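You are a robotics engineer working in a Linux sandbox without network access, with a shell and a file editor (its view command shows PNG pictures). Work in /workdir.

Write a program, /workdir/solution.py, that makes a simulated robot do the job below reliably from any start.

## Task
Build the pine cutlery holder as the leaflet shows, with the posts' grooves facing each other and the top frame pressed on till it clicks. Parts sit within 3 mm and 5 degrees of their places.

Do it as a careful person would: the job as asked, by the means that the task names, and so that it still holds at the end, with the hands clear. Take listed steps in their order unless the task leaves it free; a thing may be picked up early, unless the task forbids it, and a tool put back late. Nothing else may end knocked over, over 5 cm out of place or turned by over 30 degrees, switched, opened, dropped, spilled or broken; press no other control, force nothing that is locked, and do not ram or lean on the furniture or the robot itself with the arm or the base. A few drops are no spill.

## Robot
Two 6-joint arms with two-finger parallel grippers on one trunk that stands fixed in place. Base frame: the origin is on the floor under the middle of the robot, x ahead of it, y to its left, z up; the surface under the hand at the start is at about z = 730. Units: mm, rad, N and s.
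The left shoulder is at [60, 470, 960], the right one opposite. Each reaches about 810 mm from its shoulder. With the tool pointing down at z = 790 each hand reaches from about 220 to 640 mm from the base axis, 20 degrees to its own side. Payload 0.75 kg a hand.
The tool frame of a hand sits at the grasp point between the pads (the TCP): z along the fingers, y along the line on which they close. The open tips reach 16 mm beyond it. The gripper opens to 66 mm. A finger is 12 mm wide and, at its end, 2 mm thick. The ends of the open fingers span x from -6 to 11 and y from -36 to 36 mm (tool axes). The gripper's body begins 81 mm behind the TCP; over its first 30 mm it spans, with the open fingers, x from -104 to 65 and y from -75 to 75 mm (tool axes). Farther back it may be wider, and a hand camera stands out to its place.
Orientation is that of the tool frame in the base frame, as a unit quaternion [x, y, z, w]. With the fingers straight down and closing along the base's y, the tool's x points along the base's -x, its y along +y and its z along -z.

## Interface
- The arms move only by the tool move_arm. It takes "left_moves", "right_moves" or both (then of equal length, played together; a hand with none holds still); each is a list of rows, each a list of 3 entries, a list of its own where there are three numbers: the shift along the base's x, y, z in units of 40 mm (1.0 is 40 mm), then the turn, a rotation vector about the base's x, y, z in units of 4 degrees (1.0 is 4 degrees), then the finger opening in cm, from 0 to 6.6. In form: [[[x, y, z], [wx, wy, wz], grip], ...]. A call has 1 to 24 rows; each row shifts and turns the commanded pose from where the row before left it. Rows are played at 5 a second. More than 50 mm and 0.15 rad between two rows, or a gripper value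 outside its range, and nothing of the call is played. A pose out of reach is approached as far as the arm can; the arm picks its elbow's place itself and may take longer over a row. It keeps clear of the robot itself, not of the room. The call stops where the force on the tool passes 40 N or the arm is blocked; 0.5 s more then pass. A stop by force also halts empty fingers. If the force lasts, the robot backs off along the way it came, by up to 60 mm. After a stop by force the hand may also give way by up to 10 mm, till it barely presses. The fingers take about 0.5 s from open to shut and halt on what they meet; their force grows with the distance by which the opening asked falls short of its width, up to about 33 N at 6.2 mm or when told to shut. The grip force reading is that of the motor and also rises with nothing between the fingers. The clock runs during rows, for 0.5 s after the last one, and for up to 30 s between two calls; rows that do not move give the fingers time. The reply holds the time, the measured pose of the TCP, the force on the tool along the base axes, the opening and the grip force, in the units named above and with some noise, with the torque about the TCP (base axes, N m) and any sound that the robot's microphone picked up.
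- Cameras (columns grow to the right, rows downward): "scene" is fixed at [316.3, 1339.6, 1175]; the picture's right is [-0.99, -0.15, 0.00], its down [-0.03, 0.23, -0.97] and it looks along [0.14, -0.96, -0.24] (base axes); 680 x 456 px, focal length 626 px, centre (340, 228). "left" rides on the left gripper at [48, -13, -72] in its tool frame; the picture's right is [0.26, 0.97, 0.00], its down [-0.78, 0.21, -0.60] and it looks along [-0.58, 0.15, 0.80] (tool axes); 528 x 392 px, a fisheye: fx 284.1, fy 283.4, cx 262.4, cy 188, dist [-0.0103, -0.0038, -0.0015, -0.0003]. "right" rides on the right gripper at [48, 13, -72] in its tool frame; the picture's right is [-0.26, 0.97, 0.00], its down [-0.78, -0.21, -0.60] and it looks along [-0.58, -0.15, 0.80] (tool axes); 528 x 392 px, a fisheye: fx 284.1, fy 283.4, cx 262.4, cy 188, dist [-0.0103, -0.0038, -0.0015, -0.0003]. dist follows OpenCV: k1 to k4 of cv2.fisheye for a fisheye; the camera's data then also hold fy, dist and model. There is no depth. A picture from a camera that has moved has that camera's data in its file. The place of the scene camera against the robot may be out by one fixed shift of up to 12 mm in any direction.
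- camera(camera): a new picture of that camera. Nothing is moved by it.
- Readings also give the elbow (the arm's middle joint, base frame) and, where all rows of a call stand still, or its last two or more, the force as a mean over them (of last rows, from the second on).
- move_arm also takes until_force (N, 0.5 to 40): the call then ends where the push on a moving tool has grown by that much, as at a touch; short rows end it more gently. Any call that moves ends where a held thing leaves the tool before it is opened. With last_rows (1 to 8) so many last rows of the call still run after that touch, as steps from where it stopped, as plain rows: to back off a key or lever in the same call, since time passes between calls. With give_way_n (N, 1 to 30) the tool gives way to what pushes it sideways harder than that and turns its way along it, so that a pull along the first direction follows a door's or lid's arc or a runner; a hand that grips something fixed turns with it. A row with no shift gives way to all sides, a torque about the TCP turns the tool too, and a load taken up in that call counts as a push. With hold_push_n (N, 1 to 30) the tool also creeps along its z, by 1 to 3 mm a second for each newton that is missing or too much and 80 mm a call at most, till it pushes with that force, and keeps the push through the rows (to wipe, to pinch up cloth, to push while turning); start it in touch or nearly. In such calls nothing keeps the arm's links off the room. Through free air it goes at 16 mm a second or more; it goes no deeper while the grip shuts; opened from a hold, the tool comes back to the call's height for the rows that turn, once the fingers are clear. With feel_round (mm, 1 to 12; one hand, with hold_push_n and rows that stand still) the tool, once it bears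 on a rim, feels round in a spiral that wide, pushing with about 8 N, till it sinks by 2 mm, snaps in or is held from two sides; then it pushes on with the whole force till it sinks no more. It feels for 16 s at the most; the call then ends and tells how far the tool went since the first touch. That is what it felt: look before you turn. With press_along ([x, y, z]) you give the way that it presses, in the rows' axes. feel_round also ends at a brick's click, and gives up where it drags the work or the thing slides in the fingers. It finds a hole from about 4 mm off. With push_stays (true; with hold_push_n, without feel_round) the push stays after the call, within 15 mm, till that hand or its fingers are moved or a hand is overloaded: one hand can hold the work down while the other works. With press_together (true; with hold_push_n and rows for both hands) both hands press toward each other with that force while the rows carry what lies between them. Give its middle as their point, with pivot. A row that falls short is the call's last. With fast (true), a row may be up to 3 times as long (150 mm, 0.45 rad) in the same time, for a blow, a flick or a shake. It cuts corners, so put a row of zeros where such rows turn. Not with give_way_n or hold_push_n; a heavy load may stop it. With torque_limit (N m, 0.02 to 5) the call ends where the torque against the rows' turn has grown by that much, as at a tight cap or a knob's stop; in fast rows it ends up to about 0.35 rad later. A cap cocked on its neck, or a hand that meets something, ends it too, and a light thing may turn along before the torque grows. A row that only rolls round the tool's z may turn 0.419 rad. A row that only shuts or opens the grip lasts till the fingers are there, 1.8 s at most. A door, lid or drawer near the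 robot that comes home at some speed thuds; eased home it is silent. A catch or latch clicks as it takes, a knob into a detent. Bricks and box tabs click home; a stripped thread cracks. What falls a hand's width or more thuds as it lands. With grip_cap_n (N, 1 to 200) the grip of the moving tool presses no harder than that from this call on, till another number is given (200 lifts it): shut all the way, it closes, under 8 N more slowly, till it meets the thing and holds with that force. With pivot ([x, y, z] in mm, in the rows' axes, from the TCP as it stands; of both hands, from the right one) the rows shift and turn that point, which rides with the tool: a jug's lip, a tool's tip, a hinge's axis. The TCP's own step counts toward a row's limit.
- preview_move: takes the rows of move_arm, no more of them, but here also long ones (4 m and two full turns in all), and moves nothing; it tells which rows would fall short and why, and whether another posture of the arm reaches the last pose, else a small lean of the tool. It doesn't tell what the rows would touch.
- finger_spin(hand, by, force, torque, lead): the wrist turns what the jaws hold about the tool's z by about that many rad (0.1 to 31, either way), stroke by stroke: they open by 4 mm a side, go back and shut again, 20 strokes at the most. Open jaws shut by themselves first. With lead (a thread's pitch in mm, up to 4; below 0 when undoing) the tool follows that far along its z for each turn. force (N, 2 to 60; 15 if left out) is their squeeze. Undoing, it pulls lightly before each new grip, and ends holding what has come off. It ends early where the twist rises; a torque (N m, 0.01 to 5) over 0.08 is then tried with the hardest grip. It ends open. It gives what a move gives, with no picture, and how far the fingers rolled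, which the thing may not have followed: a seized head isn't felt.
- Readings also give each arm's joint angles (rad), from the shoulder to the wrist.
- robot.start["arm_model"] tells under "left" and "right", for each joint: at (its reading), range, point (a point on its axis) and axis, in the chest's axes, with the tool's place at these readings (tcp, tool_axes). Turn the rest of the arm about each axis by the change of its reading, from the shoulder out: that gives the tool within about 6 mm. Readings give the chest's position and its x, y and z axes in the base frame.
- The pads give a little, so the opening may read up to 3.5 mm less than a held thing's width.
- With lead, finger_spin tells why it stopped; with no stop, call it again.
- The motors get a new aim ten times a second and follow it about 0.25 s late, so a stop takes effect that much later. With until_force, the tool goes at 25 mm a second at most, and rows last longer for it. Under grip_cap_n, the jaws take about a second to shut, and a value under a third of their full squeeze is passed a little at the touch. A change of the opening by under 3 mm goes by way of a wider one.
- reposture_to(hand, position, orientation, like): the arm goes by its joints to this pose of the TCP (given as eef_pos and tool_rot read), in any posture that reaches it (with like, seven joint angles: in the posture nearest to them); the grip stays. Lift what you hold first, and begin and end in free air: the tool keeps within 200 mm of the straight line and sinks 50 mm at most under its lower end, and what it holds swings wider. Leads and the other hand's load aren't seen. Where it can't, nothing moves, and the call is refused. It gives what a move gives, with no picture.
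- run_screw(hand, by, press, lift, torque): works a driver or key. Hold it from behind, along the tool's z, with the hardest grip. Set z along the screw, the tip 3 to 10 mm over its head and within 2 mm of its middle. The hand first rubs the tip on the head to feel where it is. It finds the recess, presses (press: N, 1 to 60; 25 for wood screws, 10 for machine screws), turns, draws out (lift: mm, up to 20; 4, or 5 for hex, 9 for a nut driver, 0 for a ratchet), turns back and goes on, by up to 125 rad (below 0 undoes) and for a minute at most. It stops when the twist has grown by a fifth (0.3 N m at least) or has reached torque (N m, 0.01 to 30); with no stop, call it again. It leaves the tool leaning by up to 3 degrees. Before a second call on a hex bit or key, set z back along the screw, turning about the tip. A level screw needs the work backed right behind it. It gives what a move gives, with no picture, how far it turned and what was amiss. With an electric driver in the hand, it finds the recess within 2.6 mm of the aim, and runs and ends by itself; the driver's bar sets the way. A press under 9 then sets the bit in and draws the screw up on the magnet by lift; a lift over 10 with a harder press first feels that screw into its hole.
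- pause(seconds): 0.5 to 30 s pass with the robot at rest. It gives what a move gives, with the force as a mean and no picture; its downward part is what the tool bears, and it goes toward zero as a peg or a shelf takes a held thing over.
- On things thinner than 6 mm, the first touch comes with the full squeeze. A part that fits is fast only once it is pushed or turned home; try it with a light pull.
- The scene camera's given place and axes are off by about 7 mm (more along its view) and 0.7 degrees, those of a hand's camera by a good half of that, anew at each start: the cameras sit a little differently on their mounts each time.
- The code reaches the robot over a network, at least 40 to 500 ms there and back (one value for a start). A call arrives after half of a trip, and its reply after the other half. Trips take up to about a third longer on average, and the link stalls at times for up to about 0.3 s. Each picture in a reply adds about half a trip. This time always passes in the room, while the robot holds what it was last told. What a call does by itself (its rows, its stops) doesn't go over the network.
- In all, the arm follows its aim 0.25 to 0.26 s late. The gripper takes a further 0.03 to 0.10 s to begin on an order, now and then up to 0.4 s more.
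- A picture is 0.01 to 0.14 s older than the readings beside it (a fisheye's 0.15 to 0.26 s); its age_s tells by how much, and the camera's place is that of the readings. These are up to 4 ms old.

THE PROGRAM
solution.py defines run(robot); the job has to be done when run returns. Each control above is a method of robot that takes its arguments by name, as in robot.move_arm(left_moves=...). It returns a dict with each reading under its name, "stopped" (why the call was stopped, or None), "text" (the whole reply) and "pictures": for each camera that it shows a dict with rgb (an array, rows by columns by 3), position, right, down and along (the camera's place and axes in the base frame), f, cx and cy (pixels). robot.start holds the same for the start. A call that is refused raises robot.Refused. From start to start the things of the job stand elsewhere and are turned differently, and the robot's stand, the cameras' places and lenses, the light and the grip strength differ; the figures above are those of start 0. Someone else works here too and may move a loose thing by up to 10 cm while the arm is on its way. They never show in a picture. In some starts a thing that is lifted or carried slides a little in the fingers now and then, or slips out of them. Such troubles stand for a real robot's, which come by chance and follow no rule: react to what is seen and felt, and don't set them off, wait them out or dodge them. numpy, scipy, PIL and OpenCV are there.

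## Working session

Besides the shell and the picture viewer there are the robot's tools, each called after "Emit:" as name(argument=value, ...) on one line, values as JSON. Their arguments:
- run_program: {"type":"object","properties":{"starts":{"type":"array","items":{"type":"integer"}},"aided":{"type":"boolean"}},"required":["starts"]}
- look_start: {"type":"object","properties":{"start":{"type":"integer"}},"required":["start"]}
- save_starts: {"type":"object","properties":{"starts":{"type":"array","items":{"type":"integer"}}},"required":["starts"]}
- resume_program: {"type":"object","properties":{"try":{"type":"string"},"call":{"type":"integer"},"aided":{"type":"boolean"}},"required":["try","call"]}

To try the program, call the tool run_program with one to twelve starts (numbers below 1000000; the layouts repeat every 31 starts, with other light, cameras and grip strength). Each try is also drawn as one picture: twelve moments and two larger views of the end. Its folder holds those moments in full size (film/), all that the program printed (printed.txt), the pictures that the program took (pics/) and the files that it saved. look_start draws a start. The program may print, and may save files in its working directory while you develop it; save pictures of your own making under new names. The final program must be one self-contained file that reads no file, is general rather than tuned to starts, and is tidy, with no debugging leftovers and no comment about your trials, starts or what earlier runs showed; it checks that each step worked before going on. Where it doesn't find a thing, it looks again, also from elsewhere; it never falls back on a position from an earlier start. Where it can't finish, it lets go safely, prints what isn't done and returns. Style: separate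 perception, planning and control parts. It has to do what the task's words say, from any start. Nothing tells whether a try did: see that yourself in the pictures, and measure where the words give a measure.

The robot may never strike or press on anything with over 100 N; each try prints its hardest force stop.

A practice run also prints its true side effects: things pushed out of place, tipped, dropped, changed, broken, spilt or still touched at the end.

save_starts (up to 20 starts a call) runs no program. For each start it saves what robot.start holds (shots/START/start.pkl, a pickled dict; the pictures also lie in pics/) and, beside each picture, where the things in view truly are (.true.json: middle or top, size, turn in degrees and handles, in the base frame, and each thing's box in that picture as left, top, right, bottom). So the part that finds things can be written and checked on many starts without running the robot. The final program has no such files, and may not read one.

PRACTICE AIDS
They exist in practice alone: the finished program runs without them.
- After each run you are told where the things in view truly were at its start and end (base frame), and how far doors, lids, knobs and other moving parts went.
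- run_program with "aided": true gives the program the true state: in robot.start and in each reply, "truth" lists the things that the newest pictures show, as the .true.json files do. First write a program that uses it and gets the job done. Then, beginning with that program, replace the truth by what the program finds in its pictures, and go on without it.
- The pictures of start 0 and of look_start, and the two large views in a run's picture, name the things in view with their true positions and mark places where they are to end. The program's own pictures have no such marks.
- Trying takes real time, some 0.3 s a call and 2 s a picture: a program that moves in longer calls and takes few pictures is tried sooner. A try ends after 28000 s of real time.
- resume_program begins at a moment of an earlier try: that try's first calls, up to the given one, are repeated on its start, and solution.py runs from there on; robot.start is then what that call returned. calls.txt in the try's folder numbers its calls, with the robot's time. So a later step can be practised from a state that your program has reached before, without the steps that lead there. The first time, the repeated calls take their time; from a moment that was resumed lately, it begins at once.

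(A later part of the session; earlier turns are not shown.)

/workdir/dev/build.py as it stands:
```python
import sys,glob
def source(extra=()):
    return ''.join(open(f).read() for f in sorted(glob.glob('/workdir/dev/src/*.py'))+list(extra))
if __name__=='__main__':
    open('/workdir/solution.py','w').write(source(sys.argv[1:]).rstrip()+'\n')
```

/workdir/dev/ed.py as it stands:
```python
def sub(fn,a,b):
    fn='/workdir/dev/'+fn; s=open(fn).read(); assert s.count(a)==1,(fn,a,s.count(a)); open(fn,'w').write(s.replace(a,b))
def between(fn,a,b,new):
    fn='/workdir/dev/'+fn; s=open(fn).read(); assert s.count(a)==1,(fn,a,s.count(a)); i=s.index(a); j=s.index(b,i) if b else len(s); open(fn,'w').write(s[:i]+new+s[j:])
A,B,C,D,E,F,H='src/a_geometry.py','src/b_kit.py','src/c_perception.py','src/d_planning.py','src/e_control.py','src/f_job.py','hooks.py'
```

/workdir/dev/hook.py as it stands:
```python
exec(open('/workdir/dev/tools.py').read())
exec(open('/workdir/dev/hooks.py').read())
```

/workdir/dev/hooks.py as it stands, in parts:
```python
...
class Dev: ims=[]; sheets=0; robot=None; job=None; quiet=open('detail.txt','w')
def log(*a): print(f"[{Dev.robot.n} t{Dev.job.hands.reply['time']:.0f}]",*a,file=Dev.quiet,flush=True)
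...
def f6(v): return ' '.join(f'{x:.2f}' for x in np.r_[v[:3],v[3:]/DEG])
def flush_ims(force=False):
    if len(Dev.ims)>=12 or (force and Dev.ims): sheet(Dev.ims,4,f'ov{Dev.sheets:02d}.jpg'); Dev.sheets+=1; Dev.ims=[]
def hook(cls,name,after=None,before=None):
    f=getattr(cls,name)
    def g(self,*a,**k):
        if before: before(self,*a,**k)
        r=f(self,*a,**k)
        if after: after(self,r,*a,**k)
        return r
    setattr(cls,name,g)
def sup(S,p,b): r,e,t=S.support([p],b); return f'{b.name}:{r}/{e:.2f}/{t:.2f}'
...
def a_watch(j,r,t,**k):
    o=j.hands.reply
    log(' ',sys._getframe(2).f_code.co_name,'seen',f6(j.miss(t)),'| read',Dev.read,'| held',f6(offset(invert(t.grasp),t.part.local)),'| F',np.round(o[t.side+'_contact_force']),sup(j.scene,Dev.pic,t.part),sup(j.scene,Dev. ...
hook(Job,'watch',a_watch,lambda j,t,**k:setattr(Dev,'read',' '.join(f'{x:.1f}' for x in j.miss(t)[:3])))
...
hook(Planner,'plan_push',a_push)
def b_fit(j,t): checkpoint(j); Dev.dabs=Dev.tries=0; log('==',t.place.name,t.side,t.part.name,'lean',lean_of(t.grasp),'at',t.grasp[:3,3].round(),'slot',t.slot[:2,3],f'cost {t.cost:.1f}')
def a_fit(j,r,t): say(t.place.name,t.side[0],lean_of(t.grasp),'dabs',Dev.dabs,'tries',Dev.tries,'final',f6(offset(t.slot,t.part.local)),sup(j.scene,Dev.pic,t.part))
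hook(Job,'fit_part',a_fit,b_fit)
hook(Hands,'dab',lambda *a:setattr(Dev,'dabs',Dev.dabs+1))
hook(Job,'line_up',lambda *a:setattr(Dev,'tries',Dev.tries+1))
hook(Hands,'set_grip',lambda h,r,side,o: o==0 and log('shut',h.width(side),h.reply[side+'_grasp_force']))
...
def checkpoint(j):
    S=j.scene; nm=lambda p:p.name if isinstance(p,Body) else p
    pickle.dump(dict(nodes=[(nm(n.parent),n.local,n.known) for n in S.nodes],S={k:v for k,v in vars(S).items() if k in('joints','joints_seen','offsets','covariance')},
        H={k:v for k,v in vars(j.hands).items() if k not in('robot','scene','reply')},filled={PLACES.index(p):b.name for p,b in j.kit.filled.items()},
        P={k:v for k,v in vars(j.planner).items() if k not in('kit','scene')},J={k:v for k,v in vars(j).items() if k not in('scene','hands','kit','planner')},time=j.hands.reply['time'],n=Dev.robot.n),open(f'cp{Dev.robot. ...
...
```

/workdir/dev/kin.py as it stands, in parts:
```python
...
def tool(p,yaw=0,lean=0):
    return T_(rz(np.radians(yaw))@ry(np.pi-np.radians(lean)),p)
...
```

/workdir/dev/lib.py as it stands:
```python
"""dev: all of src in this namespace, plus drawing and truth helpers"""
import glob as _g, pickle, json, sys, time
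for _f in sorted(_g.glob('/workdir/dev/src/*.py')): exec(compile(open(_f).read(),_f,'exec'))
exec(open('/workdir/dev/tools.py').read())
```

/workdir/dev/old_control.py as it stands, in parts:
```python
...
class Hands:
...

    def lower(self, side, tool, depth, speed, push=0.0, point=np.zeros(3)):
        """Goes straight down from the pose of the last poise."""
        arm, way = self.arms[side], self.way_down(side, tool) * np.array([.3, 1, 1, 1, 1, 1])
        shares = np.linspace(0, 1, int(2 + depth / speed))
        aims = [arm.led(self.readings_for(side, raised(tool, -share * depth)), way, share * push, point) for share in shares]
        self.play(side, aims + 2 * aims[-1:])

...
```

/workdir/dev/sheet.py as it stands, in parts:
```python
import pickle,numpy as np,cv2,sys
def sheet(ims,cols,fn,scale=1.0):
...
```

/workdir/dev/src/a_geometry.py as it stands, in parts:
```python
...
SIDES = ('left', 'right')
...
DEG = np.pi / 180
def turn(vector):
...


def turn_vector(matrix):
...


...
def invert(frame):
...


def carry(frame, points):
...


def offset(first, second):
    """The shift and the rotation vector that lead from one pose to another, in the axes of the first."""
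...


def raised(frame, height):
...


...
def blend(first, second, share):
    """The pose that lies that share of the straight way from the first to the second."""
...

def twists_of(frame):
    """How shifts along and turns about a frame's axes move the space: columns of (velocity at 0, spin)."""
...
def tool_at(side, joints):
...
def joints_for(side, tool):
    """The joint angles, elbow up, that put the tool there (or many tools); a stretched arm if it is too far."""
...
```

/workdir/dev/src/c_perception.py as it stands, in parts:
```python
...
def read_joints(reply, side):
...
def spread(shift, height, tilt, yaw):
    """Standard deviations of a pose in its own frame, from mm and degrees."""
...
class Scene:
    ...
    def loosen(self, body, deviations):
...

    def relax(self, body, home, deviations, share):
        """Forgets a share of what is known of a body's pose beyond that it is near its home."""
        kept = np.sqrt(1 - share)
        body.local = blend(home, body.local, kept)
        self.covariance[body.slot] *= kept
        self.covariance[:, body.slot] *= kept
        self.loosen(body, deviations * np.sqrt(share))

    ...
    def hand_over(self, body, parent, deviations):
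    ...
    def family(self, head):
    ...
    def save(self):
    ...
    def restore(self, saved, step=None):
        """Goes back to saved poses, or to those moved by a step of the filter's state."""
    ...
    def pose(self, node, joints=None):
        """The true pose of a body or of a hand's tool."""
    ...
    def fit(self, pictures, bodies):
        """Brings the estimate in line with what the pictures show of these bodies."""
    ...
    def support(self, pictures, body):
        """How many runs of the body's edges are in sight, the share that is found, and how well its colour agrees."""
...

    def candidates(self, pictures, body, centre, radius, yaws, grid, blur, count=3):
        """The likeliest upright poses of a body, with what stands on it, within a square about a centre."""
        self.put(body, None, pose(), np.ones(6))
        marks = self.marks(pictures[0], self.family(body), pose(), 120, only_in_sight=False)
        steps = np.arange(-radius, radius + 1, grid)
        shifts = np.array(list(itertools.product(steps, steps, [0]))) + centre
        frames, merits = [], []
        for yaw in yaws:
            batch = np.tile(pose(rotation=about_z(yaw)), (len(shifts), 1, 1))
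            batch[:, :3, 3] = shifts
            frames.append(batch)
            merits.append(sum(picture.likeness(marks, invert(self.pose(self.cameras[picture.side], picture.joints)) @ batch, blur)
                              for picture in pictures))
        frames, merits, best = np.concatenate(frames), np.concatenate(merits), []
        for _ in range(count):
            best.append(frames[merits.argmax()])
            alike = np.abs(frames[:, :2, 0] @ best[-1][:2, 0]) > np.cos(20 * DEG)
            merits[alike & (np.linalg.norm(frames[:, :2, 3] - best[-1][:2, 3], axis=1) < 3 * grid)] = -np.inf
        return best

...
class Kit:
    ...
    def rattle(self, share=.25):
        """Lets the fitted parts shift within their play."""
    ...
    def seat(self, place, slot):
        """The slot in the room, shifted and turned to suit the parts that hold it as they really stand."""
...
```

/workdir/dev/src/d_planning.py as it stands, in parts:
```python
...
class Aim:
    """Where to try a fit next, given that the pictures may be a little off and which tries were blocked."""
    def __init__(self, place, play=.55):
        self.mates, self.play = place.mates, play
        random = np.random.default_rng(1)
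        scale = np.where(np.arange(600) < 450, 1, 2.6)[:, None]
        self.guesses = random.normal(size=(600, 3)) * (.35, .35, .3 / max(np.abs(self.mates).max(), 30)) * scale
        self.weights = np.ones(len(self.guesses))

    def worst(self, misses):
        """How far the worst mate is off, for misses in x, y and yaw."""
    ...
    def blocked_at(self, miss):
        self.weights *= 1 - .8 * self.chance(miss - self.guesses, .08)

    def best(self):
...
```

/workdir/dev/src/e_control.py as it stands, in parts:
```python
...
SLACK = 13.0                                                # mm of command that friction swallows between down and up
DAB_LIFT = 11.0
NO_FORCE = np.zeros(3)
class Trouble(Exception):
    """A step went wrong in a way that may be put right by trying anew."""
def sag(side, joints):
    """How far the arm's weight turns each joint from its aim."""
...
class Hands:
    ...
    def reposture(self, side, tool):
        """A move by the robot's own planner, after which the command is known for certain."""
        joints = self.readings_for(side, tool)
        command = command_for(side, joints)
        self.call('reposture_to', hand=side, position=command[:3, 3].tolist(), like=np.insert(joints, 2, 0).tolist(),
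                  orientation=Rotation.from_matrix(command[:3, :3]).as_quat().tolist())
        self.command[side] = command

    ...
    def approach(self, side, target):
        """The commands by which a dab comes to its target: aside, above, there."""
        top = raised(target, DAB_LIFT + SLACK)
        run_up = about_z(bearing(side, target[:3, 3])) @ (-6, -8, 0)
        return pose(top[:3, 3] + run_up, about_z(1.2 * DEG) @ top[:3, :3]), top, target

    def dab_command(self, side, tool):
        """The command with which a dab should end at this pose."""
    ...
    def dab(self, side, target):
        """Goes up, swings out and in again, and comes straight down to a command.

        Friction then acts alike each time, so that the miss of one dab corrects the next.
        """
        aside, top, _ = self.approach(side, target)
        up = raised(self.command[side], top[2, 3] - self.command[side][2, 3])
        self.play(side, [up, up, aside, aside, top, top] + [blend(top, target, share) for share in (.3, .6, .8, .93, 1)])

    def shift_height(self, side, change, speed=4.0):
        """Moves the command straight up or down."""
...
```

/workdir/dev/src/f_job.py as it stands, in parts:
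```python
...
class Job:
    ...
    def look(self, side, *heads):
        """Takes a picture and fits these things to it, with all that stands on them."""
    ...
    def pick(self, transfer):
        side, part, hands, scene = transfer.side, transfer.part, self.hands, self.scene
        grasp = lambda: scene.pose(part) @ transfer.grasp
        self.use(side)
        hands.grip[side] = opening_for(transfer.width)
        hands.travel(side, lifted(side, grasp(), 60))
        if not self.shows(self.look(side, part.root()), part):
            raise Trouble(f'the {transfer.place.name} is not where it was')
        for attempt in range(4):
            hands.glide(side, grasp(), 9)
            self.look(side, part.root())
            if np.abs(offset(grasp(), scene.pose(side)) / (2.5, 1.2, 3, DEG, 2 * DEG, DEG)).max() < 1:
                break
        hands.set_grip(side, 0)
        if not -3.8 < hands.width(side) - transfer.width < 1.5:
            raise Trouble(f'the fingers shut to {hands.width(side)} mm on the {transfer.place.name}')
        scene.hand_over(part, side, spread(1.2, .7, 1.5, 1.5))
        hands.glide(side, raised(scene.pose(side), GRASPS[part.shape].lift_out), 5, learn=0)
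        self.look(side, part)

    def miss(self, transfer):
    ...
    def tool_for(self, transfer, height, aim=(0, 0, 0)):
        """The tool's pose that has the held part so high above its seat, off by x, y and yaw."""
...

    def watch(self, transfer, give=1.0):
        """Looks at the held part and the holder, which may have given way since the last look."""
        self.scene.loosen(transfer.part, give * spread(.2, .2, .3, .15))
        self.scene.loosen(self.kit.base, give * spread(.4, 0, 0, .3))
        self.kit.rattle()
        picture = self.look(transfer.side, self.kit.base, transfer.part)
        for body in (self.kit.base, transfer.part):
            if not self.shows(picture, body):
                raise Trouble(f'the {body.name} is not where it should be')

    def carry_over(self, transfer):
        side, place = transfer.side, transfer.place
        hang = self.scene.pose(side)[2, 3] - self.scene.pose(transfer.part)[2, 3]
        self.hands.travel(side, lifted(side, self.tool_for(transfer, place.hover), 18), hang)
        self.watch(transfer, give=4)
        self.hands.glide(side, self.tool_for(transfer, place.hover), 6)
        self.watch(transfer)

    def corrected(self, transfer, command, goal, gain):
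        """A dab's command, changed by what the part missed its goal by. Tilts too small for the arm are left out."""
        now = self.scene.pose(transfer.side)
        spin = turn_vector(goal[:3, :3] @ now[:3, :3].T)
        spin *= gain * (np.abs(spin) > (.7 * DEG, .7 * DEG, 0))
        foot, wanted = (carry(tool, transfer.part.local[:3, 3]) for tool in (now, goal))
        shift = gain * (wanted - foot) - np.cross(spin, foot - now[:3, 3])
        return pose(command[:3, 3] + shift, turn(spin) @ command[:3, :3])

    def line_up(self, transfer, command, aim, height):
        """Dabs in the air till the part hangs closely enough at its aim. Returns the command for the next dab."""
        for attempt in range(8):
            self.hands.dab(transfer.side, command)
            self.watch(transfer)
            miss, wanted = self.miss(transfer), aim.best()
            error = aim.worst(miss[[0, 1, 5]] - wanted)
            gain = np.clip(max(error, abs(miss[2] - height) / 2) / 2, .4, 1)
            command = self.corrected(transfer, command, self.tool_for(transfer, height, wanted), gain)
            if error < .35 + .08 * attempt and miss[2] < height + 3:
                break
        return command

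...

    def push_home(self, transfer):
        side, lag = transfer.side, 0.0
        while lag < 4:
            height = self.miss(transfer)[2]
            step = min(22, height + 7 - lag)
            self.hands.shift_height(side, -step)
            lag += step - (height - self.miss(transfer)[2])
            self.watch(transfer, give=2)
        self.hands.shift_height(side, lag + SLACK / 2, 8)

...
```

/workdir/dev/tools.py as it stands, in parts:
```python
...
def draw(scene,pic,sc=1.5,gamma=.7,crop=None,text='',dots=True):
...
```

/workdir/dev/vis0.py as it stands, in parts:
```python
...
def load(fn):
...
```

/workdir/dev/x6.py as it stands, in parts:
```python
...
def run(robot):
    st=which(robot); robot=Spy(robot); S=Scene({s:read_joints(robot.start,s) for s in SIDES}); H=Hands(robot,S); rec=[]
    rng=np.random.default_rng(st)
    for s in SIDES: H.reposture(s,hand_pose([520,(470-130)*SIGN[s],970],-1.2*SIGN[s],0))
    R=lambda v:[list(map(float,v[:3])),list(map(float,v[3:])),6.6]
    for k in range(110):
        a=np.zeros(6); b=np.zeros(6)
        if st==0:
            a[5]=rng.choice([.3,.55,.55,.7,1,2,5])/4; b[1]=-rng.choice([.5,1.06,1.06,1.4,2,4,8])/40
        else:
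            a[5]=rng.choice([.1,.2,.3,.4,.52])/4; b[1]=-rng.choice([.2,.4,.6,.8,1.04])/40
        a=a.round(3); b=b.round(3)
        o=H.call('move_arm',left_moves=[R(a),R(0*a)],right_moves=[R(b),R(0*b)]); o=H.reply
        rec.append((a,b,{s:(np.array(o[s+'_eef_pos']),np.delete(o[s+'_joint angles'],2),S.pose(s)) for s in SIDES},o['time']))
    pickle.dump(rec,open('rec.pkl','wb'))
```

```bash
cd /workdir && cut -c1-200 runs/018_start20/detail.txt | head -40; ls runs/018_start20
```

```text
[133 t232] resumed 232.3
[133 t232] == wide panel left part 6 lean 0 at [-25.   0.  78.] slot [ 0. 37.] cost 0.3
[138 t243] look pick ov0 post board:35/1.00/0.98
[140 t246] look pick ov0 post board:21/1.00/0.99
[142 t249] look pick ov0 post board:22/1.00/0.95
[144 t251] look pick ov0 post board:22/1.00/0.99
[145 t252] shut 5.1 24.9
[147 t255] look pick ov0 part 6:49/0.88/0.92
[150 t261]   carry_over seen 2.07 -1.42 116.76 0.16 0.01 0.20 | read 1.2 0.1 117.2 | held -0.16 0.14 0.92 0.19 -0.27 -0.37 | F [ 4. -7.  1.] part 6:48/0.96/0.92 base:58/0.78/0.98
[152 t264]   carry_over seen -0.27 3.36 97.40 0.43 0.13 0.31 | read -0.8 3.0 97.8 | held -0.19 0.20 0.80 0.18 -0.26 -0.34 | F [-1.  1. -2.] part 6:48/0.90/0.83 base:54/0.81/0.99
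[154 t268]   line_up seen 0.44 -1.19 102.67 -0.24 -0.15 0.22 | read 0.5 -1.2 102.6 | held -0.16 0.19 0.79 0.15 -0.27 -0.31 | F [ 0. -2.  2.] part 6:49/0.88/0.87 base:56/0.71/0.99
[156 t271]   line_up seen -0.20 0.07 91.27 -0.27 -0.30 0.19 | read -0.4 0.2 91.1 | held -0.10 0.20 0.78 0.13 -0.30 -0.29 | F [-0. -1.  2.] part 6:48/0.83/0.83 base:56/0.68/0.99
[158 t273]   enter seen 0.35 -0.18 83.09 -0.30 -0.34 -0.14 | read 0.2 -0.8 83.0 | held -0.03 0.21 0.80 0.14 -0.34 -0.28 | F [-1. -1.  3.] part 6:46/0.87/0.93 base:53/0.79/0.99
[160 t274]   enter seen 0.61 -0.05 80.02 -0.30 -0.40 -0.13 | read 0.5 -0.0 79.9 | held 0.06 0.21 0.77 0.16 -0.38 -0.32 | F [ 1. -2.  2.] part 6:46/0.85/0.88 base:52/0.75/0.98
[162 t277]   push_home seen 0.62 1.74 59.17 0.60 -0.23 -0.01 | read 0.1 1.1 58.4 | held 0.46 1.37 1.37 1.02 -0.12 -0.49 | F [ 0. -2.  3.] part 6:41/0.68/0.93 base:51/0.71/0.99
[164 t279]   push_home seen 0.92 1.69 36.85 0.90 -0.69 -0.06 | read 0.7 1.6 36.8 | held 0.72 1.51 1.67 1.17 -0.68 -0.48 | F [0. 0. 2.] part 6:31/0.71/0.96 base:47/0.77/0.97
[166 t282]   push_home seen 1.19 1.74 15.41 0.79 -1.12 0.24 | read 1.0 1.7 15.5 | held 0.90 1.51 1.79 1.20 -0.99 -0.39 | F [-0. -2.  4.] part 6:24/0.75/0.85 base:42/0.81/0.95
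[168 t284]   push_home seen 0.91 0.48 1.76 0.70 -1.35 0.11 | read 1.3 0.2 2.0 | held 0.84 1.43 1.73 1.48 -1.13 -0.33 | F [-2.  1. 13.] part 6:20/0.60/0.89 base:42/0.79/0.98
[172 t289] look release ov1 base:54/0.87/0.97
[172 t289] wide panel l 0 dabs 2 tries 1 final 0.07 0.26 0.06 -0.17 0.05 -0.04 part 6:70/0.86/0.95
[172 t289] == wide panel left part 5 lean 0 at [25.  0. 78.] slot [  0. -37.] cost 0.3
[176 t297] look pick ov1 post board:31/1.00/0.99
[178 t302] look pick ov1 post board:25/0.84/0.99
[179 t303] shut 5.1 24.6
[181 t306] look pick ov1 part 5:48/0.94/0.36
[185 t315]   carry_over seen -4.58 0.41 117.84 -1.21 1.44 -0.46 | read -2.7 -0.4 118.2 | held -1.88 -0.54 0.67 -0.40 1.14 -0.75 | F [ 1. -1. -0.] part 5:48/0.83/0.93 base:21/0.76/0.98
[187 t318]   carry_over seen 3.06 0.63 99.93 -0.36 -0.34 -0.19 | read 3.6 -0.0 100.2 | held -1.86 -0.20 0.72 -0.23 1.14 -0.89 | F [-1.  2. -1.] part 5:48/0.81/0.93 base:32/0.94/0.99
[189 t321]   line_up seen -0.18 0.31 101.46 0.29 0.00 -0.08 | read -0.1 0.7 101.5 | held -1.84 -0.12 0.74 -0.20 1.12 -0.95 | F [-0. -1.  3.] part 5:48/0.75/0.88 base:18/0.78/0.98
[191 t324]   line_up seen -0.90 0.70 88.18 0.30 0.05 0.15 | read -0.9 1.0 88.2 | held -1.83 -0.16 0.77 -0.25 1.12 -0.98 | F [-1. -2.  3.] part 5:48/0.73/0.95 base:18/0.78/0.98
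[193 t328]   line_up seen -1.16 -0.40 89.87 0.22 -0.06 0.18 | read -1.2 -0.5 89.7 | held -1.81 -0.11 0.81 -0.23 1.12 -0.99 | F [ 0. -2.  3.] part 5:48/0.77/0.92 base:17/0.82/0.99
[195 t331]   line_up seen -0.82 -0.29 90.43 0.21 0.19 0.02 | read -0.6 -0.3 90.2 | held -1.90 -0.10 0.95 -0.24 1.26 -1.00 | F [ 0. -1.  2.] part 5:48/0.77/0.97 base:17/0.76/0.98
[197 t334]   line_up seen -0.62 0.60 91.51 0.32 0.43 -0.05 | read -0.8 0.5 91.4 | held -2.06 -0.10 1.11 -0.26 1.41 -1.01 | F [ 0. -2.  2.] part 5:48/0.77/0.92 base:17/0.82/0.98
[199 t337]   enter seen -2.09 3.20 88.36 0.64 0.53 0.05 | read -2.7 3.8 88.6 | held -2.00 -0.42 0.94 -0.48 1.24 -1.01 | F [ 1. -2.  9.] part 5:48/0.77/0.93 base:16/0.81/0.98
[201 t340]   line_up seen -0.95 0.69 94.25 0.03 0.08 -0.50 | read -0.1 1.1 94.2 | held -2.00 -0.70 0.87 -0.80 0.96 -1.25 | F [ 1. -2.  9.] part 5:48/0.54/0.95 base:17/0.76/0.97
[203 t343] Traceback (most recent call last):
  File "<string>", line 67, in run
  File "solution.py", line 1483, in build
    self.fit_part(self.planner.plan_step(self.kit.steps_left()[0])[0])
    ~~~~~~~~~~~~~^^^^^^^^^^^^^^^^^^^^^^^^^^^^^^^^^^^^^^^^^^^^^^^^^^^^^
  File "<string>", line 14, in g
calls.txt
cp133.pkl
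cp172.pkl
detail.txt
film
film.png
log.pkl
ov00.jpg
ov01.jpg
ov02.jpg
pics
printed.txt
solution.py
```

View /workdir/runs/018_start20/ov02.jpg

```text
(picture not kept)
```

```bash
cd /workdir && ls runs/018_start20/pics | tail -14 | tr '\n' ' '; P=runs/018_start20/pics; L=$(ls $P/*left.png | tail -4); python dev/zoom.py a 4 4 .7 $(for f in $L; do echo $f:225,10,335,150; done); python dev/t23.py runs/018_start20/log.pkl 0 100 | head -3
```

```text
226_left.json 226_left.png 228_left.json 228_left.png 230_left.json 230_left.png 232_left.json 232_left.png 234_left.json 234_left.png 236_left.json 236_left.png 239_left.json 239_left.png 
```

View /workdir/view/a.png

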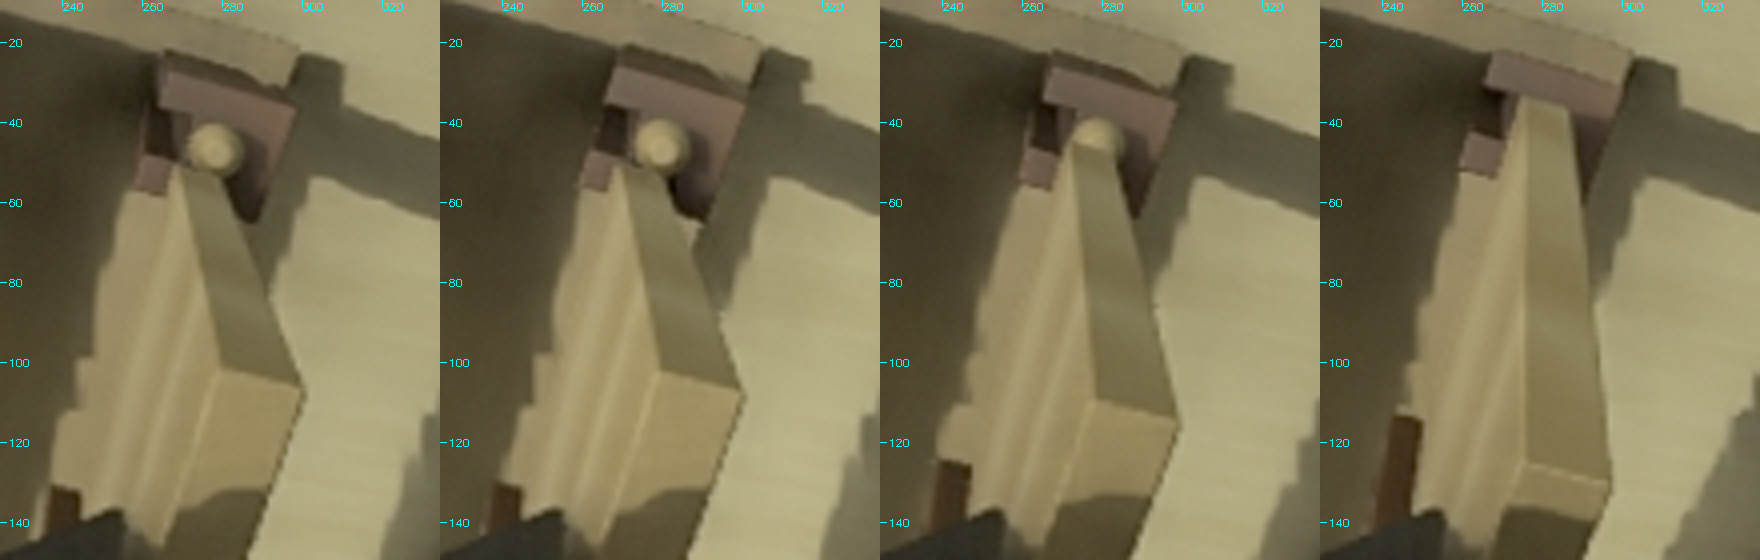

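```bash
cd /workdir/dev && python - <<'EOF'
from ed import *
sub(E,"@ (-6, -8, 0)","@ (-14, -10, 0)")
sub(E,"DAB_LIFT = 11.0","DAB_LIFT = 8.0")
sub(E,"[up, up, aside, aside, top, top] + [blend(top, target, share) for share in (.3, .6, .8, .93, 1)]","[up, up, aside, aside, top, top, top] + [blend(top, target, share) for share in (.4, .75, 1)]")
sub(C,'''    def relax(self, body''','''    def let_slip(self, body, amount):
        """Allows for a held body having slid between the pads, and turned about the line on which they close."""
        motion = twists_of(invert(body.local) @ pose(8 * Z)) * amount * np.array([.12, .02, .12, .03 * DEG, .25 * DEG, .03 * DEG])
        self.covariance[body.slot, body.slot] += motion @ motion.T

    def relax(self, body''')
between(F,'    def watch(self','    def carry_over','''    def watch(self, transfer, give=1.0):
        """Looks at the held part and the holder, which may have given way since the last look."""
        scene, base, part = self.scene, self.kit.base, transfer.part
        self.kit.rattle()
        picture = self.hands.picture(transfer.side)
        before, outcomes = scene.save(), []
        for amount in (give, 8, 30):
            scene.restore(before)
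            scene.let_slip(part, amount)
            scene.loosen(base, min(amount, 8) * spread(.4, 0, 0, .3))
            scene.fit([picture], scene.family(base) + [part])
            merits = scene.merit([picture], [part]), scene.merit([picture], scene.family(base))
            outcomes.append((sum(merits) - .04 * len(outcomes), merits, scene.save()))
            if min(merits) > .68:
                break
        _, merits, outcome = max(outcomes, key=lambda outcome: outcome[0])
        scene.restore(outcome)
        for body, merit in zip((part, base), merits):
            if merit < .45:
                raise Trouble(f'the {body.name} is not where it should be')
        return picture

''')
sub(C,'''    def candidates(self''','''    def merit(self, pictures, bodies):
        """The share of the bodies' edges in sight that the pictures show, less if the colours disagree."""
        runs, edges, tint = np.array([self.support(pictures, body) for body in bodies]).T
        return (runs @ edges - np.maximum(0, .5 * runs.sum() - runs @ tint)) / max(runs.sum(), 16)

    def candidates(self''')
between(F,'    def line_up(self','    def push_home','''    def lower(self, transfer, aim, tolerance):
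        """Lowers the part by small steps for as long as it keeps to its aim and nothing holds it up.

        Returns whether it went in, and the tool's pose when it last hung free.
        """
        place, lag, wanted = transfer.place, 0.0, aim.best()
        while True:
            miss = self.miss(transfer)
            above = miss[2] - place.mouth
            if above < -4:
                return True, None
            if above > 1 and lag < 1.5:
                free, tried = self.scene.pose(transfer.side), miss[[0, 1, 5]]
                if aim.worst(tried - wanted) > tolerance + .07 * max(above - 3, 0):
                    return False, free
            if lag > (2.5 if above > -1.5 else 5):
                aim.blocked_at(tried)
                return False, free
            step = np.clip(above - 2.5, 2.5, 8)
            self.hands.shift_height(transfer.side, -step)
            lag = max(0, lag + .9 * step - (miss[2] - self.miss(transfer)[2]))
            if step > 2.5 or lag > 2.5:
                self.watch(transfer)

    def enter(self, transfer):
        """Lines the part up over the mouth of its fit and lowers it gently, anew till it goes in."""
        side, place, hands, aim = transfer.side, transfer.place, self.hands, Aim(transfer.place)
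        command, misses = hands.dab_command(side, self.tool_for(transfer, place.hover)), 0
        for attempt in range(45):
            hands.dab(side, command)
            self.watch(transfer)
            height, blocked = self.miss(transfer)[2], aim.blocked
            entered, free = self.lower(transfer, aim, .35 + .08 * misses)
            if entered:
                return
            misses = misses + 1 if aim.blocked == blocked else 0
            command = self.corrected(transfer, raised(command, .6 * (place.hover - height)), free, aim.best())
        raise Trouble(f'the {place.name} did not go in')

''')
between(F,'    def corrected(self','    def lower','''    def corrected(self, transfer, command, tool, aim):
        """A dab's command, changed by what the part missed its aim by when the tool came to that pose.

        Small misses are partly chance and count less. Tilts too small for the arm are left out.
        """
        height = offset(self.kit.seat(transfer.place, transfer.slot), tool @ transfer.part.local)[2]
        goal = self.tool_for(transfer, height, aim)
        foot, wanted = (carry(frame, transfer.part.local[:3, 3]) for frame in (tool, goal))
        spin = turn_vector(goal[:3, :3] @ tool[:3, :3].T)
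        spin *= np.clip(np.abs(spin) / DEG, .5, 1) * (np.abs(spin) > (.7 * DEG, .7 * DEG, 0))
        shift = np.clip(np.linalg.norm(wanted - foot) / 2, .5, 1) * (wanted - foot) - np.cross(spin, foot - tool[:3, 3])
        return pose(command[:3, 3] + shift, turn(spin) @ command[:3, :3])

''')
sub(D,"self.weights = np.ones(len(self.guesses))","self.weights, self.blocked = np.ones(len(self.guesses)), 0")
sub(D,"        self.weights *= 1 - .8","        self.blocked += 1\n        self.weights *= 1 - .8")
sub(F,"        self.look(side, part)\n","        self.look(side, part)\n") 
sub(F,"""        scene.hand_over(part, side, spread(1.2, .7, 1.5, 1.5))
""","""        scene.hand_over(part, side, spread(1, .7, 1, 1.5))
""")
sub(H,"hook(Job,'line_up',lambda *a:setattr(Dev,'tries',Dev.tries+1))","hook(Aim,'blocked_at',lambda *a:(setattr(Dev,'tries',Dev.tries+1),log('   blocked',a[2])))\nhook(Hands,'shift_height',lambda h,r,side,c,*a:log(f'    dz {c:.1f}',f6(Dev.job.miss(Dev.t)),np.round(h.reply[side+'_contact_force'])))")
sub(H,"def b_fit(j,t): checkpoint(j);","def b_fit(j,t): checkpoint(j); Dev.t=t;")
sub(H,"""    o=j.hands.reply
""","""    o=j.hands.reply; Dev.pic=r; Dev.ims.append(draw(j.scene,r,1,text=f'{Dev.robot.n} watch')); flush_ims()
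""")
sub(H,"sup(j.scene,Dev.pic,t.part),sup(j.scene,Dev.pic,j.kit.base))","f'{j.scene.merit([r],[t.part]):.2f} {j.scene.merit([r],j.scene.family(j.kit.base)):.2f}')")
sub(H,"f6(offset(invert(t.grasp),t.part.local))","f6(offset(pose(8*Z),t.part.local@t.grasp@pose(8*Z)))")
sub(H,"'tries',Dev.tries","'blocked',Dev.tries")
EOF
cd .. && python dev/build.py dev/hook.py; echo /workdir/runs/018_start20/cp172.pkl > dev/resume.txt; sed -n '168,174p' runs/018_start20/calls.txt
```

```text
168 285.5 s move_arm
169 286.5 s move_arm
170 288.9 s move_arm
171 289.1 s camera
172 290.5 s move_arm
173 295.7 s move_arm
174 297.4 s move_armTraceback (most recent call last):
  File "<stdin>", line 107, in <module>
  File "/workdir/dev/ed.py", line 2, in sub
    fn='/workdir/dev/'+fn; s=open(fn).read(); assert s.count(a)==1,(fn,a,s.count(a)); open(fn,'w').write(s.replace(a,b))
                                                     ^^^^^^^^^^^^^
AssertionError: ('/workdir/dev/hooks.py', "'tries',Dev.tries", 2)
```

Emit:
resume_program(try="runs/018_start20", call=170)

```text
start 20: the program ran to its end; ended at 359 s after 48 calls; force stops 0; side effects: ch long0 is still touched; picture: runs/019_start20/film.png
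truly, at the start (base frame, mm): pine base middle [365.0, 34.0, 740.0], turned 172.0 degrees; corner post middle [283.0, 457.0, 793.0], turned -18.0 degrees; corner post middle [263.0, 395.0, 793.0], turned -108.0 degrees; corner post middle [243.0, 332.0, 793.0], turned 162.0 degrees; corner post middle [222.0, 269.0, 793.0], turned -18.0 degrees; wide panel middle [331.0, 337.0, 782.0], turned 72.0 degrees; wide panel middle [412.0, 311.0, 782.0], turned 72.0 degrees; narrow panel middle [223.0, -128.0, 782.0], turned -91.0 degrees; narrow panel middle [308.0, -130.0, 782.0], turned -91.0 degrees; narrow panel middle [393.0, -131.0, 782.0], turned -91.0 degrees; top frame middle [275.0, -299.0, 752.0], turned 166.0 degrees; post board middle [333.0, 336.0, 743.0], turned -108.0 degrees; panel board middle [307.0, -205.0, 743.0], turned -91.0 degrees; silver sachet middle [537.0, 98.0, 733.0]; cutlery holder leaflet middle [708.0, 269.0, 863.0], turned -89.0 degrees; cup middle [564.0, -67.0, 767.0], turned -86.0 degrees
truly, at the end (base frame, mm): pine base middle [280.0, 53.0, 746.0], turned 174.0 degrees; corner post middle [208.0, 96.0, 793.0], turned -96.0 degrees; corner post middle [342.0, 83.0, 803.0], turned 174.0 degrees; corner post middle [333.0, 10.0, 802.0], turned 84.0 degrees; corner post middle [208.0, 23.0, 792.0], turned -6.0 degrees; wide panel middle [267.0, 88.0, 825.0], turned 174.0 degrees; wide panel middle [271.0, 19.0, 799.0], turned -6.0 degrees; narrow panel middle [223.0, -128.0, 782.0], turned -91.0 degrees; narrow panel middle [308.0, -130.0, 782.0], turned -91.0 degrees; narrow panel middle [393.0, -131.0, 782.0], turned -91.0 degrees; top frame middle [275.0, -299.0, 752.0], turned 166.0 degrees; post board middle [333.0, 336.0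, 743.0], turned -108.0 degrees; silver sachet middle [537.0, 98.0, 733.0]; panel board middle [307.0, -205.0, 743.0], turned -91.0 degrees; cup middle [564.0, -67.0, 767.0], turned -86.0 degrees; saucer middle [563.0, -50.0, 741.0], turned -90.0 degrees
[172 t289] resumed 288.9
[220 t359] Traceback (most recent call last):
  File "<string>", line 68, in run
  File "solution.py", line 1519, in build
    self.fit_part(self.planner.plan_step(self.kit.steps_left()[0])[0])
    ~~~~~~~~~~~~~^^^^^^^^^^^^^^^^^^^^^^^^^^^^^^^^^^^^^^^^^^^^^^^^^^^^^
  File "<string>", line 14, in g
  File "solution.py", line 1512, in fit_part
    self.push_home(transfer)
    ~~~~~~~~~~~~~~^^^^^^^^^^
  File "solution.py", line 1498, in push_home
    self.watch(transfer, give=2)
    ~~~~~~~~~~^^^^^^^^^^^^^^^^^^
  File "<string>", line 14, in g
  File "solution.py", line 1428, in watch
    raise Trouble(f'the {body.name} is not where it should be')
<run_path>.Trouble: the base is not where it should be

[220 t359] end, real 79s cpu 8s
```

```bash
cd /workdir && cut -c1-200 runs/019_start20/detail.txt | head -52 | tail -46
```

```text
[181 t305] look pick ov0 part 5:48/0.92/0.40
[185 t314]   carry_over seen -1.05 0.08 117.20 -0.70 0.53 -0.12 | read -0.9 -1.2 118.2 | held 0.09 0.24 -0.23 0.42 -0.40 0.65 | F [0. 1. 0.] 0.85 0.68
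[187 t317]   carry_over seen 0.28 2.12 101.63 0.10 -0.14 0.21 | read 0.1 2.1 101.9 | held 0.11 0.28 0.00 0.40 -0.20 0.63 | F [ 1. -4.  1.] 0.77 0.71
[189 t320]   enter seen -0.03 -1.11 101.04 0.05 -0.30 0.00 | read 0.6 -1.3 100.9 | held 0.14 0.31 0.18 0.38 -0.02 0.59 | F [ 0. -2.  2.] 0.79 0.70
[191 t324]   enter seen 0.21 0.54 99.24 0.24 -0.20 0.24 | read -0.5 0.9 99.6 | held 0.14 0.34 0.34 0.37 0.06 0.55 | F [-0. -2.  3.] 0.81 0.70
[192 t325]     dz -8.0 0.74 -0.29 90.99 0.25 -0.31 0.37 [-0. -1.  1.]
[193 t325]   lower seen 0.38 -0.36 90.86 0.22 -0.23 0.25 | read 0.7 -0.3 91.0 | held 0.09 0.36 0.44 0.36 -0.01 0.53 | F [-0. -1.  1.] 0.78 0.68
[195 t328]   enter seen -0.77 -0.37 99.53 0.02 -0.45 0.33 | read -1.0 -0.3 99.7 | held 0.12 0.37 0.55 0.35 0.18 0.49 | F [ 1. -1.  2.] 0.78 0.70
[196 t330]     dz -8.0 -0.73 -0.91 90.73 0.02 -0.44 0.34 [ 1. -0.  2.]
[197 t330]   lower seen -0.73 -0.92 90.65 0.00 -0.35 0.37 | read -0.7 -0.9 90.7 | held 0.06 0.39 0.63 0.35 0.07 0.48 | F [ 1. -0.  2.] 0.78 0.72
[199 t334]   enter seen 0.24 1.88 100.44 -0.21 -0.29 0.22 | read 0.4 1.8 100.5 | held -0.00 0.41 0.70 0.33 -0.04 0.47 | F [ 0. -1.  3.] 0.81 0.71
[201 t337]   enter seen -0.13 -1.07 99.95 -0.07 -0.41 0.06 | read -0.0 -0.9 100.1 | held 0.01 0.42 0.76 0.31 0.08 0.45 | F [ 0. -1.  3.] 0.82 0.70
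[202 t339]     dz -8.0 -0.22 -1.39 91.54 -0.19 -0.41 0.08 [-0. -1.  3.]
[203 t339]   lower seen -0.32 -1.38 91.55 -0.19 -0.33 0.05 | read -0.2 -1.4 91.5 | held -0.03 0.43 0.79 0.29 -0.03 0.45 | F [-0. -1.  3.] 0.81 0.71
[205 t342]   enter seen -0.96 -1.02 100.09 0.12 -0.32 0.11 | read -0.6 -0.6 100.1 | held -0.04 0.44 0.83 0.28 -0.01 0.45 | F [ 1. -1.  2.] 0.81 0.71
[206 t344]     dz -8.0 -0.78 -2.01 90.89 0.01 -0.32 0.13 [ 1. -1.  2.]
[207 t344]   lower seen -0.58 -1.80 90.89 -0.01 -0.31 0.10 | read -0.8 -2.0 90.9 | held -0.06 0.44 0.85 0.26 -0.04 0.45 | F [ 1. -1.  2.] 0.81 0.72
[209 t347]   enter seen 0.32 0.79 98.92 -0.27 -0.37 0.13 | read 0.2 0.7 99.1 | held -0.08 0.45 0.90 0.26 -0.03 0.44 | F [ 1. -2.  2.] 0.85 0.69
[210 t349]     dz -8.0 0.11 0.56 90.31 -0.39 -0.38 0.15 [ 0. -1.  2.]
[211 t349]   lower seen 0.10 0.78 90.30 -0.37 -0.38 0.04 | read 0.1 0.6 90.3 | held -0.09 0.45 0.95 0.25 -0.05 0.43 | F [ 0. -1.  2.] 0.81 0.72
[212 t350]     dz -2.5 0.06 1.12 87.89 -0.25 -0.37 0.05 [ 0. -2.  2.]
[213 t351]     dz -2.5 -0.51 1.82 86.88 -0.14 -0.36 0.05 [ 0. -2.  6.]
[214 t352]     dz -2.5 -2.66 2.12 85.74 0.19 -0.11 0.17 [ 3. -5.  8.]
[215 t353]     dz -2.5 -4.05 1.53 84.07 0.42 0.02 0.29 [ 3. -5. 10.]
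[216 t353]   lower seen -1.17 0.88 82.90 0.23 -4.41 -0.22 | read -4.0 1.5 84.1 | held -1.11 0.45 0.45 0.04 4.31 0.67 | F [ 3. -5. 10.] 0.83 0.71
[217 t356]     dz -22.0 -5.35 2.18 64.74 0.78 -4.01 0.03 [ 3. -1. 10.]
[218 t356]   push_home seen 14.54 0.65 60.03 0.33 -18.19 0.68 | read -5.3 2.2 64.7 | held 2.09 0.28 2.57 -0.61 18.48 -0.18 | F [ 3. -1. 10.] 0.65 0.48
[219 t359]     dz -22.0 14.99 -1.45 36.53 0.04 -18.42 1.00 [ 5. -2.  7.]
[220 t359] Traceback (most recent call last):
  File "<string>", line 68, in run
  File "solution.py", line 1519, in build
    self.fit_part(self.planner.plan_step(self.kit.steps_left()[0])[0])
    ~~~~~~~~~~~~~^^^^^^^^^^^^^^^^^^^^^^^^^^^^^^^^^^^^^^^^^^^^^^^^^^^^^
  File "<string>", line 14, in g
  File "solution.py", line 1512, in fit_part
    self.push_home(transfer)
    ~~~~~~~~~~~~~~^^^^^^^^^^
  File "solution.py", line 1498, in push_home
    self.watch(transfer, give=2)
    ~~~~~~~~~~^^^^^^^^^^^^^^^^^^
  File "<string>", line 14, in g
  File "solution.py", line 1428, in watch
    raise Trouble(f'the {body.name} is not where it should be')
<run_path>.Trouble: the base is not where it should be

[220 t359] end, real 79s cpu 8s
```

```bash
cd /workdir && cat > dev/t23.py <<'EOF'
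from lib import *
np.set_printoptions(precision=1)
def rep(d,cp=None):
    log=pickle.load(open(d+'/log.pkl','rb')); cmd={}; out=[]; n0=0
    if cp: c=pickle.load(open(cp,'rb')); cmd=dict(c['H']['command']); n0=c['n']
    for n,(name,a,o) in enumerate(log,n0+1):
        if name=='reposture_to': cmd[a['hand']]=pose(a['position'],Rotation.from_quat(a['orientation']).as_matrix())
        if name=='move_arm':
            for side in SIDES:
                if side+'_moves' in a and side in cmd:
                    T=cmd[side]; rows=a[side+'_moves']
                    for s,w,g in rows: T=pose(T[:3,3]+40*np.array(s),turn(np.array(w)*4*DEG)@T[:3,:3])
                    cmd[side]=T; out.append((n,side,T,rows,o))
    return out
if __name__=='__main__':
  last=None
  for n,side,T,rows,o in rep(sys.argv[1],sys.argv[4] if sys.argv[4:] else None):
    if int(sys.argv[2])<=n<=int(sys.argv[3]):
        q=np.delete(o[side+'_joint angles'],2); c=joints_for(side,T); R=tool_at(side,read_joints(o,side))
        if last is None: last=q; print(q*1e3)
        print(n,len(rows),'cmdq',1e3*(c-last),'q',1e3*(q-last),'foot-cmd',carry(R,77*Z)-carry(T,77*Z))
EOF
python dev/t23.py runs/019_start20 186 213 runs/018_start20/cp172.pkl
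```

```text
[1100.  300. 1613.   -2. 1208. 1018.]
186 7 cmdq [ -4.  -13.5   0.8   0.4  -4.7  -5.7] q [0. 0. 0. 0. 0. 0.] foot-cmd [-2.6  1.1 -4.7]
188 10 cmdq [ -7.2  -8.8  14.6  -2.6 -12.5 -10.6] q [-2. -9. 15. -1. -7. -7.] foot-cmd [-2.8  0.6  0.5]
190 10 cmdq [ -6.4  -6.5  13.3  -2.6 -13.5  -9.8] q [  0.  -5.  15.  -1. -16.  -4.] foot-cmd [-2.5 -1.  -0.4]
192 3 cmdq [ -6.4   2.8  27.7  -2.7 -37.2  -9.7] q [  0.   2.  33.  -1. -40.  -4.] foot-cmd [-3.  -0.2 -0.6]
194 10 cmdq [ -6.7  -6.3  11.4  -2.5 -11.8 -12.3] q [ -2.  -3.  10.  -3. -11.  -6.] foot-cmd [-1.8 -0.2 -0.3]
196 3 cmdq [ -6.7   3.   25.8  -2.6 -35.5 -12.2] q [ -2.   5.  26.  -3. -35.  -6.] foot-cmd [-1.8  0.3 -1.1]
198 10 cmdq [ -5.3  -6.2  10.3  -2.5 -10.8 -14.1] q [ 5.  2. -2. -5.  2. -2.] foot-cmd [-2.7 -1.8  0.5]
200 10 cmdq [ -8.1 -10.3  17.5  -2.4 -13.9 -18.9] q [ 0. -5. 10. -3. -7. -9.] foot-cmd [-2.5 -0.7  0.3]
202 3 cmdq [ -8.1  -1.   31.8  -2.4 -37.6 -18.8] q [ -2.   5.  24.  -3. -30.  -9.] foot-cmd [-2.4 -0.5 -0.1]
204 10 cmdq [ -6.4  -8.2  14.1  -2.4 -12.6 -17.5] q [ -2.  -7.  12.  -3.  -9. -13.] foot-cmd [-1.8 -0.2  0.5]
206 3 cmdq [ -6.4   1.1  28.5  -2.4 -36.3 -17.4] q [ -2.   2.  31.  -3. -35. -13.] foot-cmd [-1.9  0.8 -0.7]
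208 10 cmdq [ -3.2  -4.7   9.   -2.5 -11.  -15.2] q [ 3.  2.  3. -3. -2. -7.] foot-cmd [-2.2 -0.  -0.5]
210 3 cmdq [ -3.2   4.5  23.4  -2.5 -34.7 -15. ] q [  3.  12.  17.  -3. -26.  -7.] foot-cmd [-2.   0.1 -1.1]
212 1 cmdq [ -3.2   7.5  27.8  -2.5 -42.  -15. ] q [  3.  14.  21.  -3. -35.  -7.] foot-cmd [-2.  -0.2 -1. ]
213 1 cmdq [ -3.2  10.6  32.   -2.5 -49.3 -15. ] q [  3.  16.  22.  -3. -40.  -7.] foot-cmd [-1.5 -1.   0.5]
```

```bash
cd /workdir && cat > dev/t26.py <<'EOF'
from lib import *
for d in('015_start20','015_start11'):
  log=pickle.load(open(f'runs/{d}/log.pkl','rb'))
  for side in SIDES:
    Q=np.array([np.delete(o[side+'_joint angles'],2) for n,a,o in log if side+'_joint angles' in o])
    out=[]
    for j in range(6):
        q=np.unique(Q[:,j]); g=np.arange(1.2,6,.0002)*1e-3
        s=np.abs(np.exp(2j*np.pi*q[None]/g[:,None]).mean(1)); out.append(f'{len(q)}:{g[s.argmax()]*1e3:.4f}({s.max():.2f})')
    print(d,side,*out)
rec=pickle.load(open('runs/016_start1/rec.pkl','rb'))
print((np.array([r[2]['right'][1][0] for r in rec[:50]])*1e3).round().astype(int))
print((np.array([joints_for('right',r[2]['right'][2])[0] for r in rec[:50]])*1e3).round(1))
print((np.array([r[2]['left'][1][5] for r in rec[:50]])*1e3).round().astype(int))
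EOF
python dev/t26.py
```

```text
015_start20 left 54:1.7452(0.65) 79:2.3418(0.55) 87:2.3414(0.57) 28:2.3662(0.52) 82:2.3420(0.58) 68:2.3418(0.54)
015_start20 right 10:1.6782(0.76) 5:5.1010(0.91) 6:1.5814(0.78) 6:2.2816(0.62) 7:2.0606(0.70) 9:1.5438(0.64)
015_start11 left 34:2.3420(0.52) 50:1.7454(0.60) 53:2.3416(0.59) 28:2.3438(0.57) 58:2.3416(0.49) 45:2.3416(0.46)
015_start11 right 13:2.3416(0.77) 14:2.7718(0.70) 12:2.8242(0.68) 10:2.1108(0.80) 14:1.7454(0.77) 16:2.0014(0.78)
[279 279 279 276 276 274 271 271 269 269 267 265 265 264 262 262 260 260 258 258 257 255 255 251 250 250 246 246 246 244 244 244 241 237 237 236 236 234 232 232 230 229 227 227 223 223 222 220 220
 216]
[279.6 279.3 278.3 276.1 275.9 272.9 270.5 270.5 269.3 269.2 267.1 265.4 264.8 263.8 262.1 261.3 260.6 259.4 258.6 257.1 256.5 254.1 253.9 251.1 249.5 249.3 246.3 246.4 246.2 243.2 243.  242.9 241.6
 238.  237.7 235.5 235.3 234.7 231.8 231.6 230.5 228.1 227.3 226.5 223.5 223.  222.2 218.9 218.7 216.3]
[-916 -916 -916 -906 -906 -894 -894 -883 -883 -883 -874 -860 -850 -850 -850 -838 -836 -831 -819 -819 -819 -819 -805 -805 -805 -792 -792 -778 -778 -773 -773 -761 -757 -752 -752 -738 -737 -737 -724
 -719 -712 -707 -702 -686 -686 -682 -677 -665 -665 -660]
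```

```bash
cd /workdir && cat > dev/t27.py <<'EOF'
from t23 import *
last=None
for n,side,T,rows,o in rep(sys.argv[1],sys.argv[4] if sys.argv[4:] else None):
    if int(sys.argv[2])<=n<=int(sys.argv[3]):
        q=read_joints(o,side); c=joints_for(side,T); R=tool_at(side,q)
        print(n,len(rows),'rep-read',1e3*(np.delete(o[side+'_joint angles'],2)-q),'lead',1e3*(c+sag(side,q)-q),'cmd',T[:3,3],'read',R[:3,3],(turn_vector(R[:3,:3]@T[:3,:3].T)*1e3).round())
EOF
python dev/t27.py runs/019_start20 186 213 runs/018_start20/cp172.pkl
```

```text
186 7 rep-read [-0.7  3.5 -2.   0.6  2.2 -1.6] lead [-4.8  7.5  6.5  1.  -2.3 -7.3] cmd [258.6  84.3 933.9] read [256.4  84.5 929.2] [12.  6.  2.]
188 10 rep-read [ 0.7  1.8 -0.9  0.5 -0.   0.5] lead [-4.5 19.4  6.3 -1.1 -5.3 -3.1] cmd [259.1  87.6 927.9] read [256.5  87.9 928.4] [ 4.  3. -1.]
190 10 rep-read [-0.2  2.7 -1.5  2.2  0.2  0. ] lead [-6.6 18.5  4.5  0.6  3.  -5.8] cmd [259.   87.  927.3] read [256.4  86.1 926.9] [-0. -1. -1.]
192 3 rep-read [ 0.9  2.1 -1.2  0.4  0.6 -0.4] lead [-5.5 20.2  1.1 -1.3  3.6 -6.1] cmd [259.   87.  919.3] read [256.1  86.9 918.7] [-0.  1.  1.]
194 10 rep-read [ 0.3  1.9 -0.1  0.4 -2.9 -1.5] lead [-4.3 16.   9.   0.9 -3.5 -7.8] cmd [259.2  86.9 927.7] read [257.5  86.4 927.5] [4. 1. 3.]
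196 3 rep-read [ 0.9  1.  -1.9  0.4 -0.1 -1.1] lead [-3.8 16.4  5.5  0.9 -0.4 -7.3] cmd [259.2  86.9 919.7] read [257.5  86.9 918.7] [4. 1. 3.]
198 10 rep-read [ 1.1  1.4 -0.2  0.6  0.2 -2.5] lead [ -9.2  10.7  19.7   3.2 -12.4 -14.6] cmd [258.7  86.5 928. ] read [256.1  84.1 928.5] [8. 1. 4.]
200 10 rep-read [ 1.   2.5 -1.9  1.4 -1.4 -2.3] lead [ -7.1  14.6  13.1   2.1  -8.1 -12.2] cmd [259.1  88.3 927.7] read [256.7  87.1 928.1] [6. 1. 4.]
202 3 rep-read [-1.2  1.9 -1.6  2.6 -1.8 -3. ] lead [ -7.3  13.4  13.7   3.2  -9.2 -12.8] cmd [259.1  88.3 919.7] read [256.8  87.2 919.7] [8. 1. 4.]
204 10 rep-read [ 0.6  2.1 -1.6 -0.7  0.2 -1.8] lead [-3.7 18.3  8.1 -0.1 -3.2 -6.4] cmd [258.8  87.3 927.8] read [257.1  87.  928.3] [2. 1. 3.]
206 3 rep-read [ 0.8  1.6 -1.   0.4  0.4 -2.2] lead [-3.6 18.2  4.   1.  -0.8 -6.6] cmd [258.8  87.3 919.8] read [257.   87.8 919.1] [4. 1. 3.]
208 10 rep-read [-0.3  3.2 -2.1  2.6  1.4 -2.9] lead [ -6.4  13.9  11.5   3.1  -7.5 -11. ] cmd [258.1  85.7 927.7] read [255.9  85.1 927.3] [8. 1. 4.]
210 3 rep-read [-0.3  1.8 -1.4  3.7  0.3 -3.5] lead [ -6.5  11.9  12.5   4.2  -8.2 -11.6] cmd [258.1  85.7 919.7] read [256.1  85.1 918.7] [10.  1.  4.]
212 1 rep-read [-0.1  1.5 -2.4  2.7  0.4 -2.9] lead [ -6.2  12.6  11.9   3.2  -6.4 -10.9] cmd [258.1  85.7 917.3] read [256.1  84.9 916.3] [8. 1. 4.]
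213 1 rep-read [ 0.8  1.  -1.2  1.6 -0.6 -1.7] lead [-5.4 13.1 16.3  2.1 -9.7 -9.6] cmd [258.1  85.7 914.8] read [256.6  84.3 915.3] [6. 1. 4.]
```

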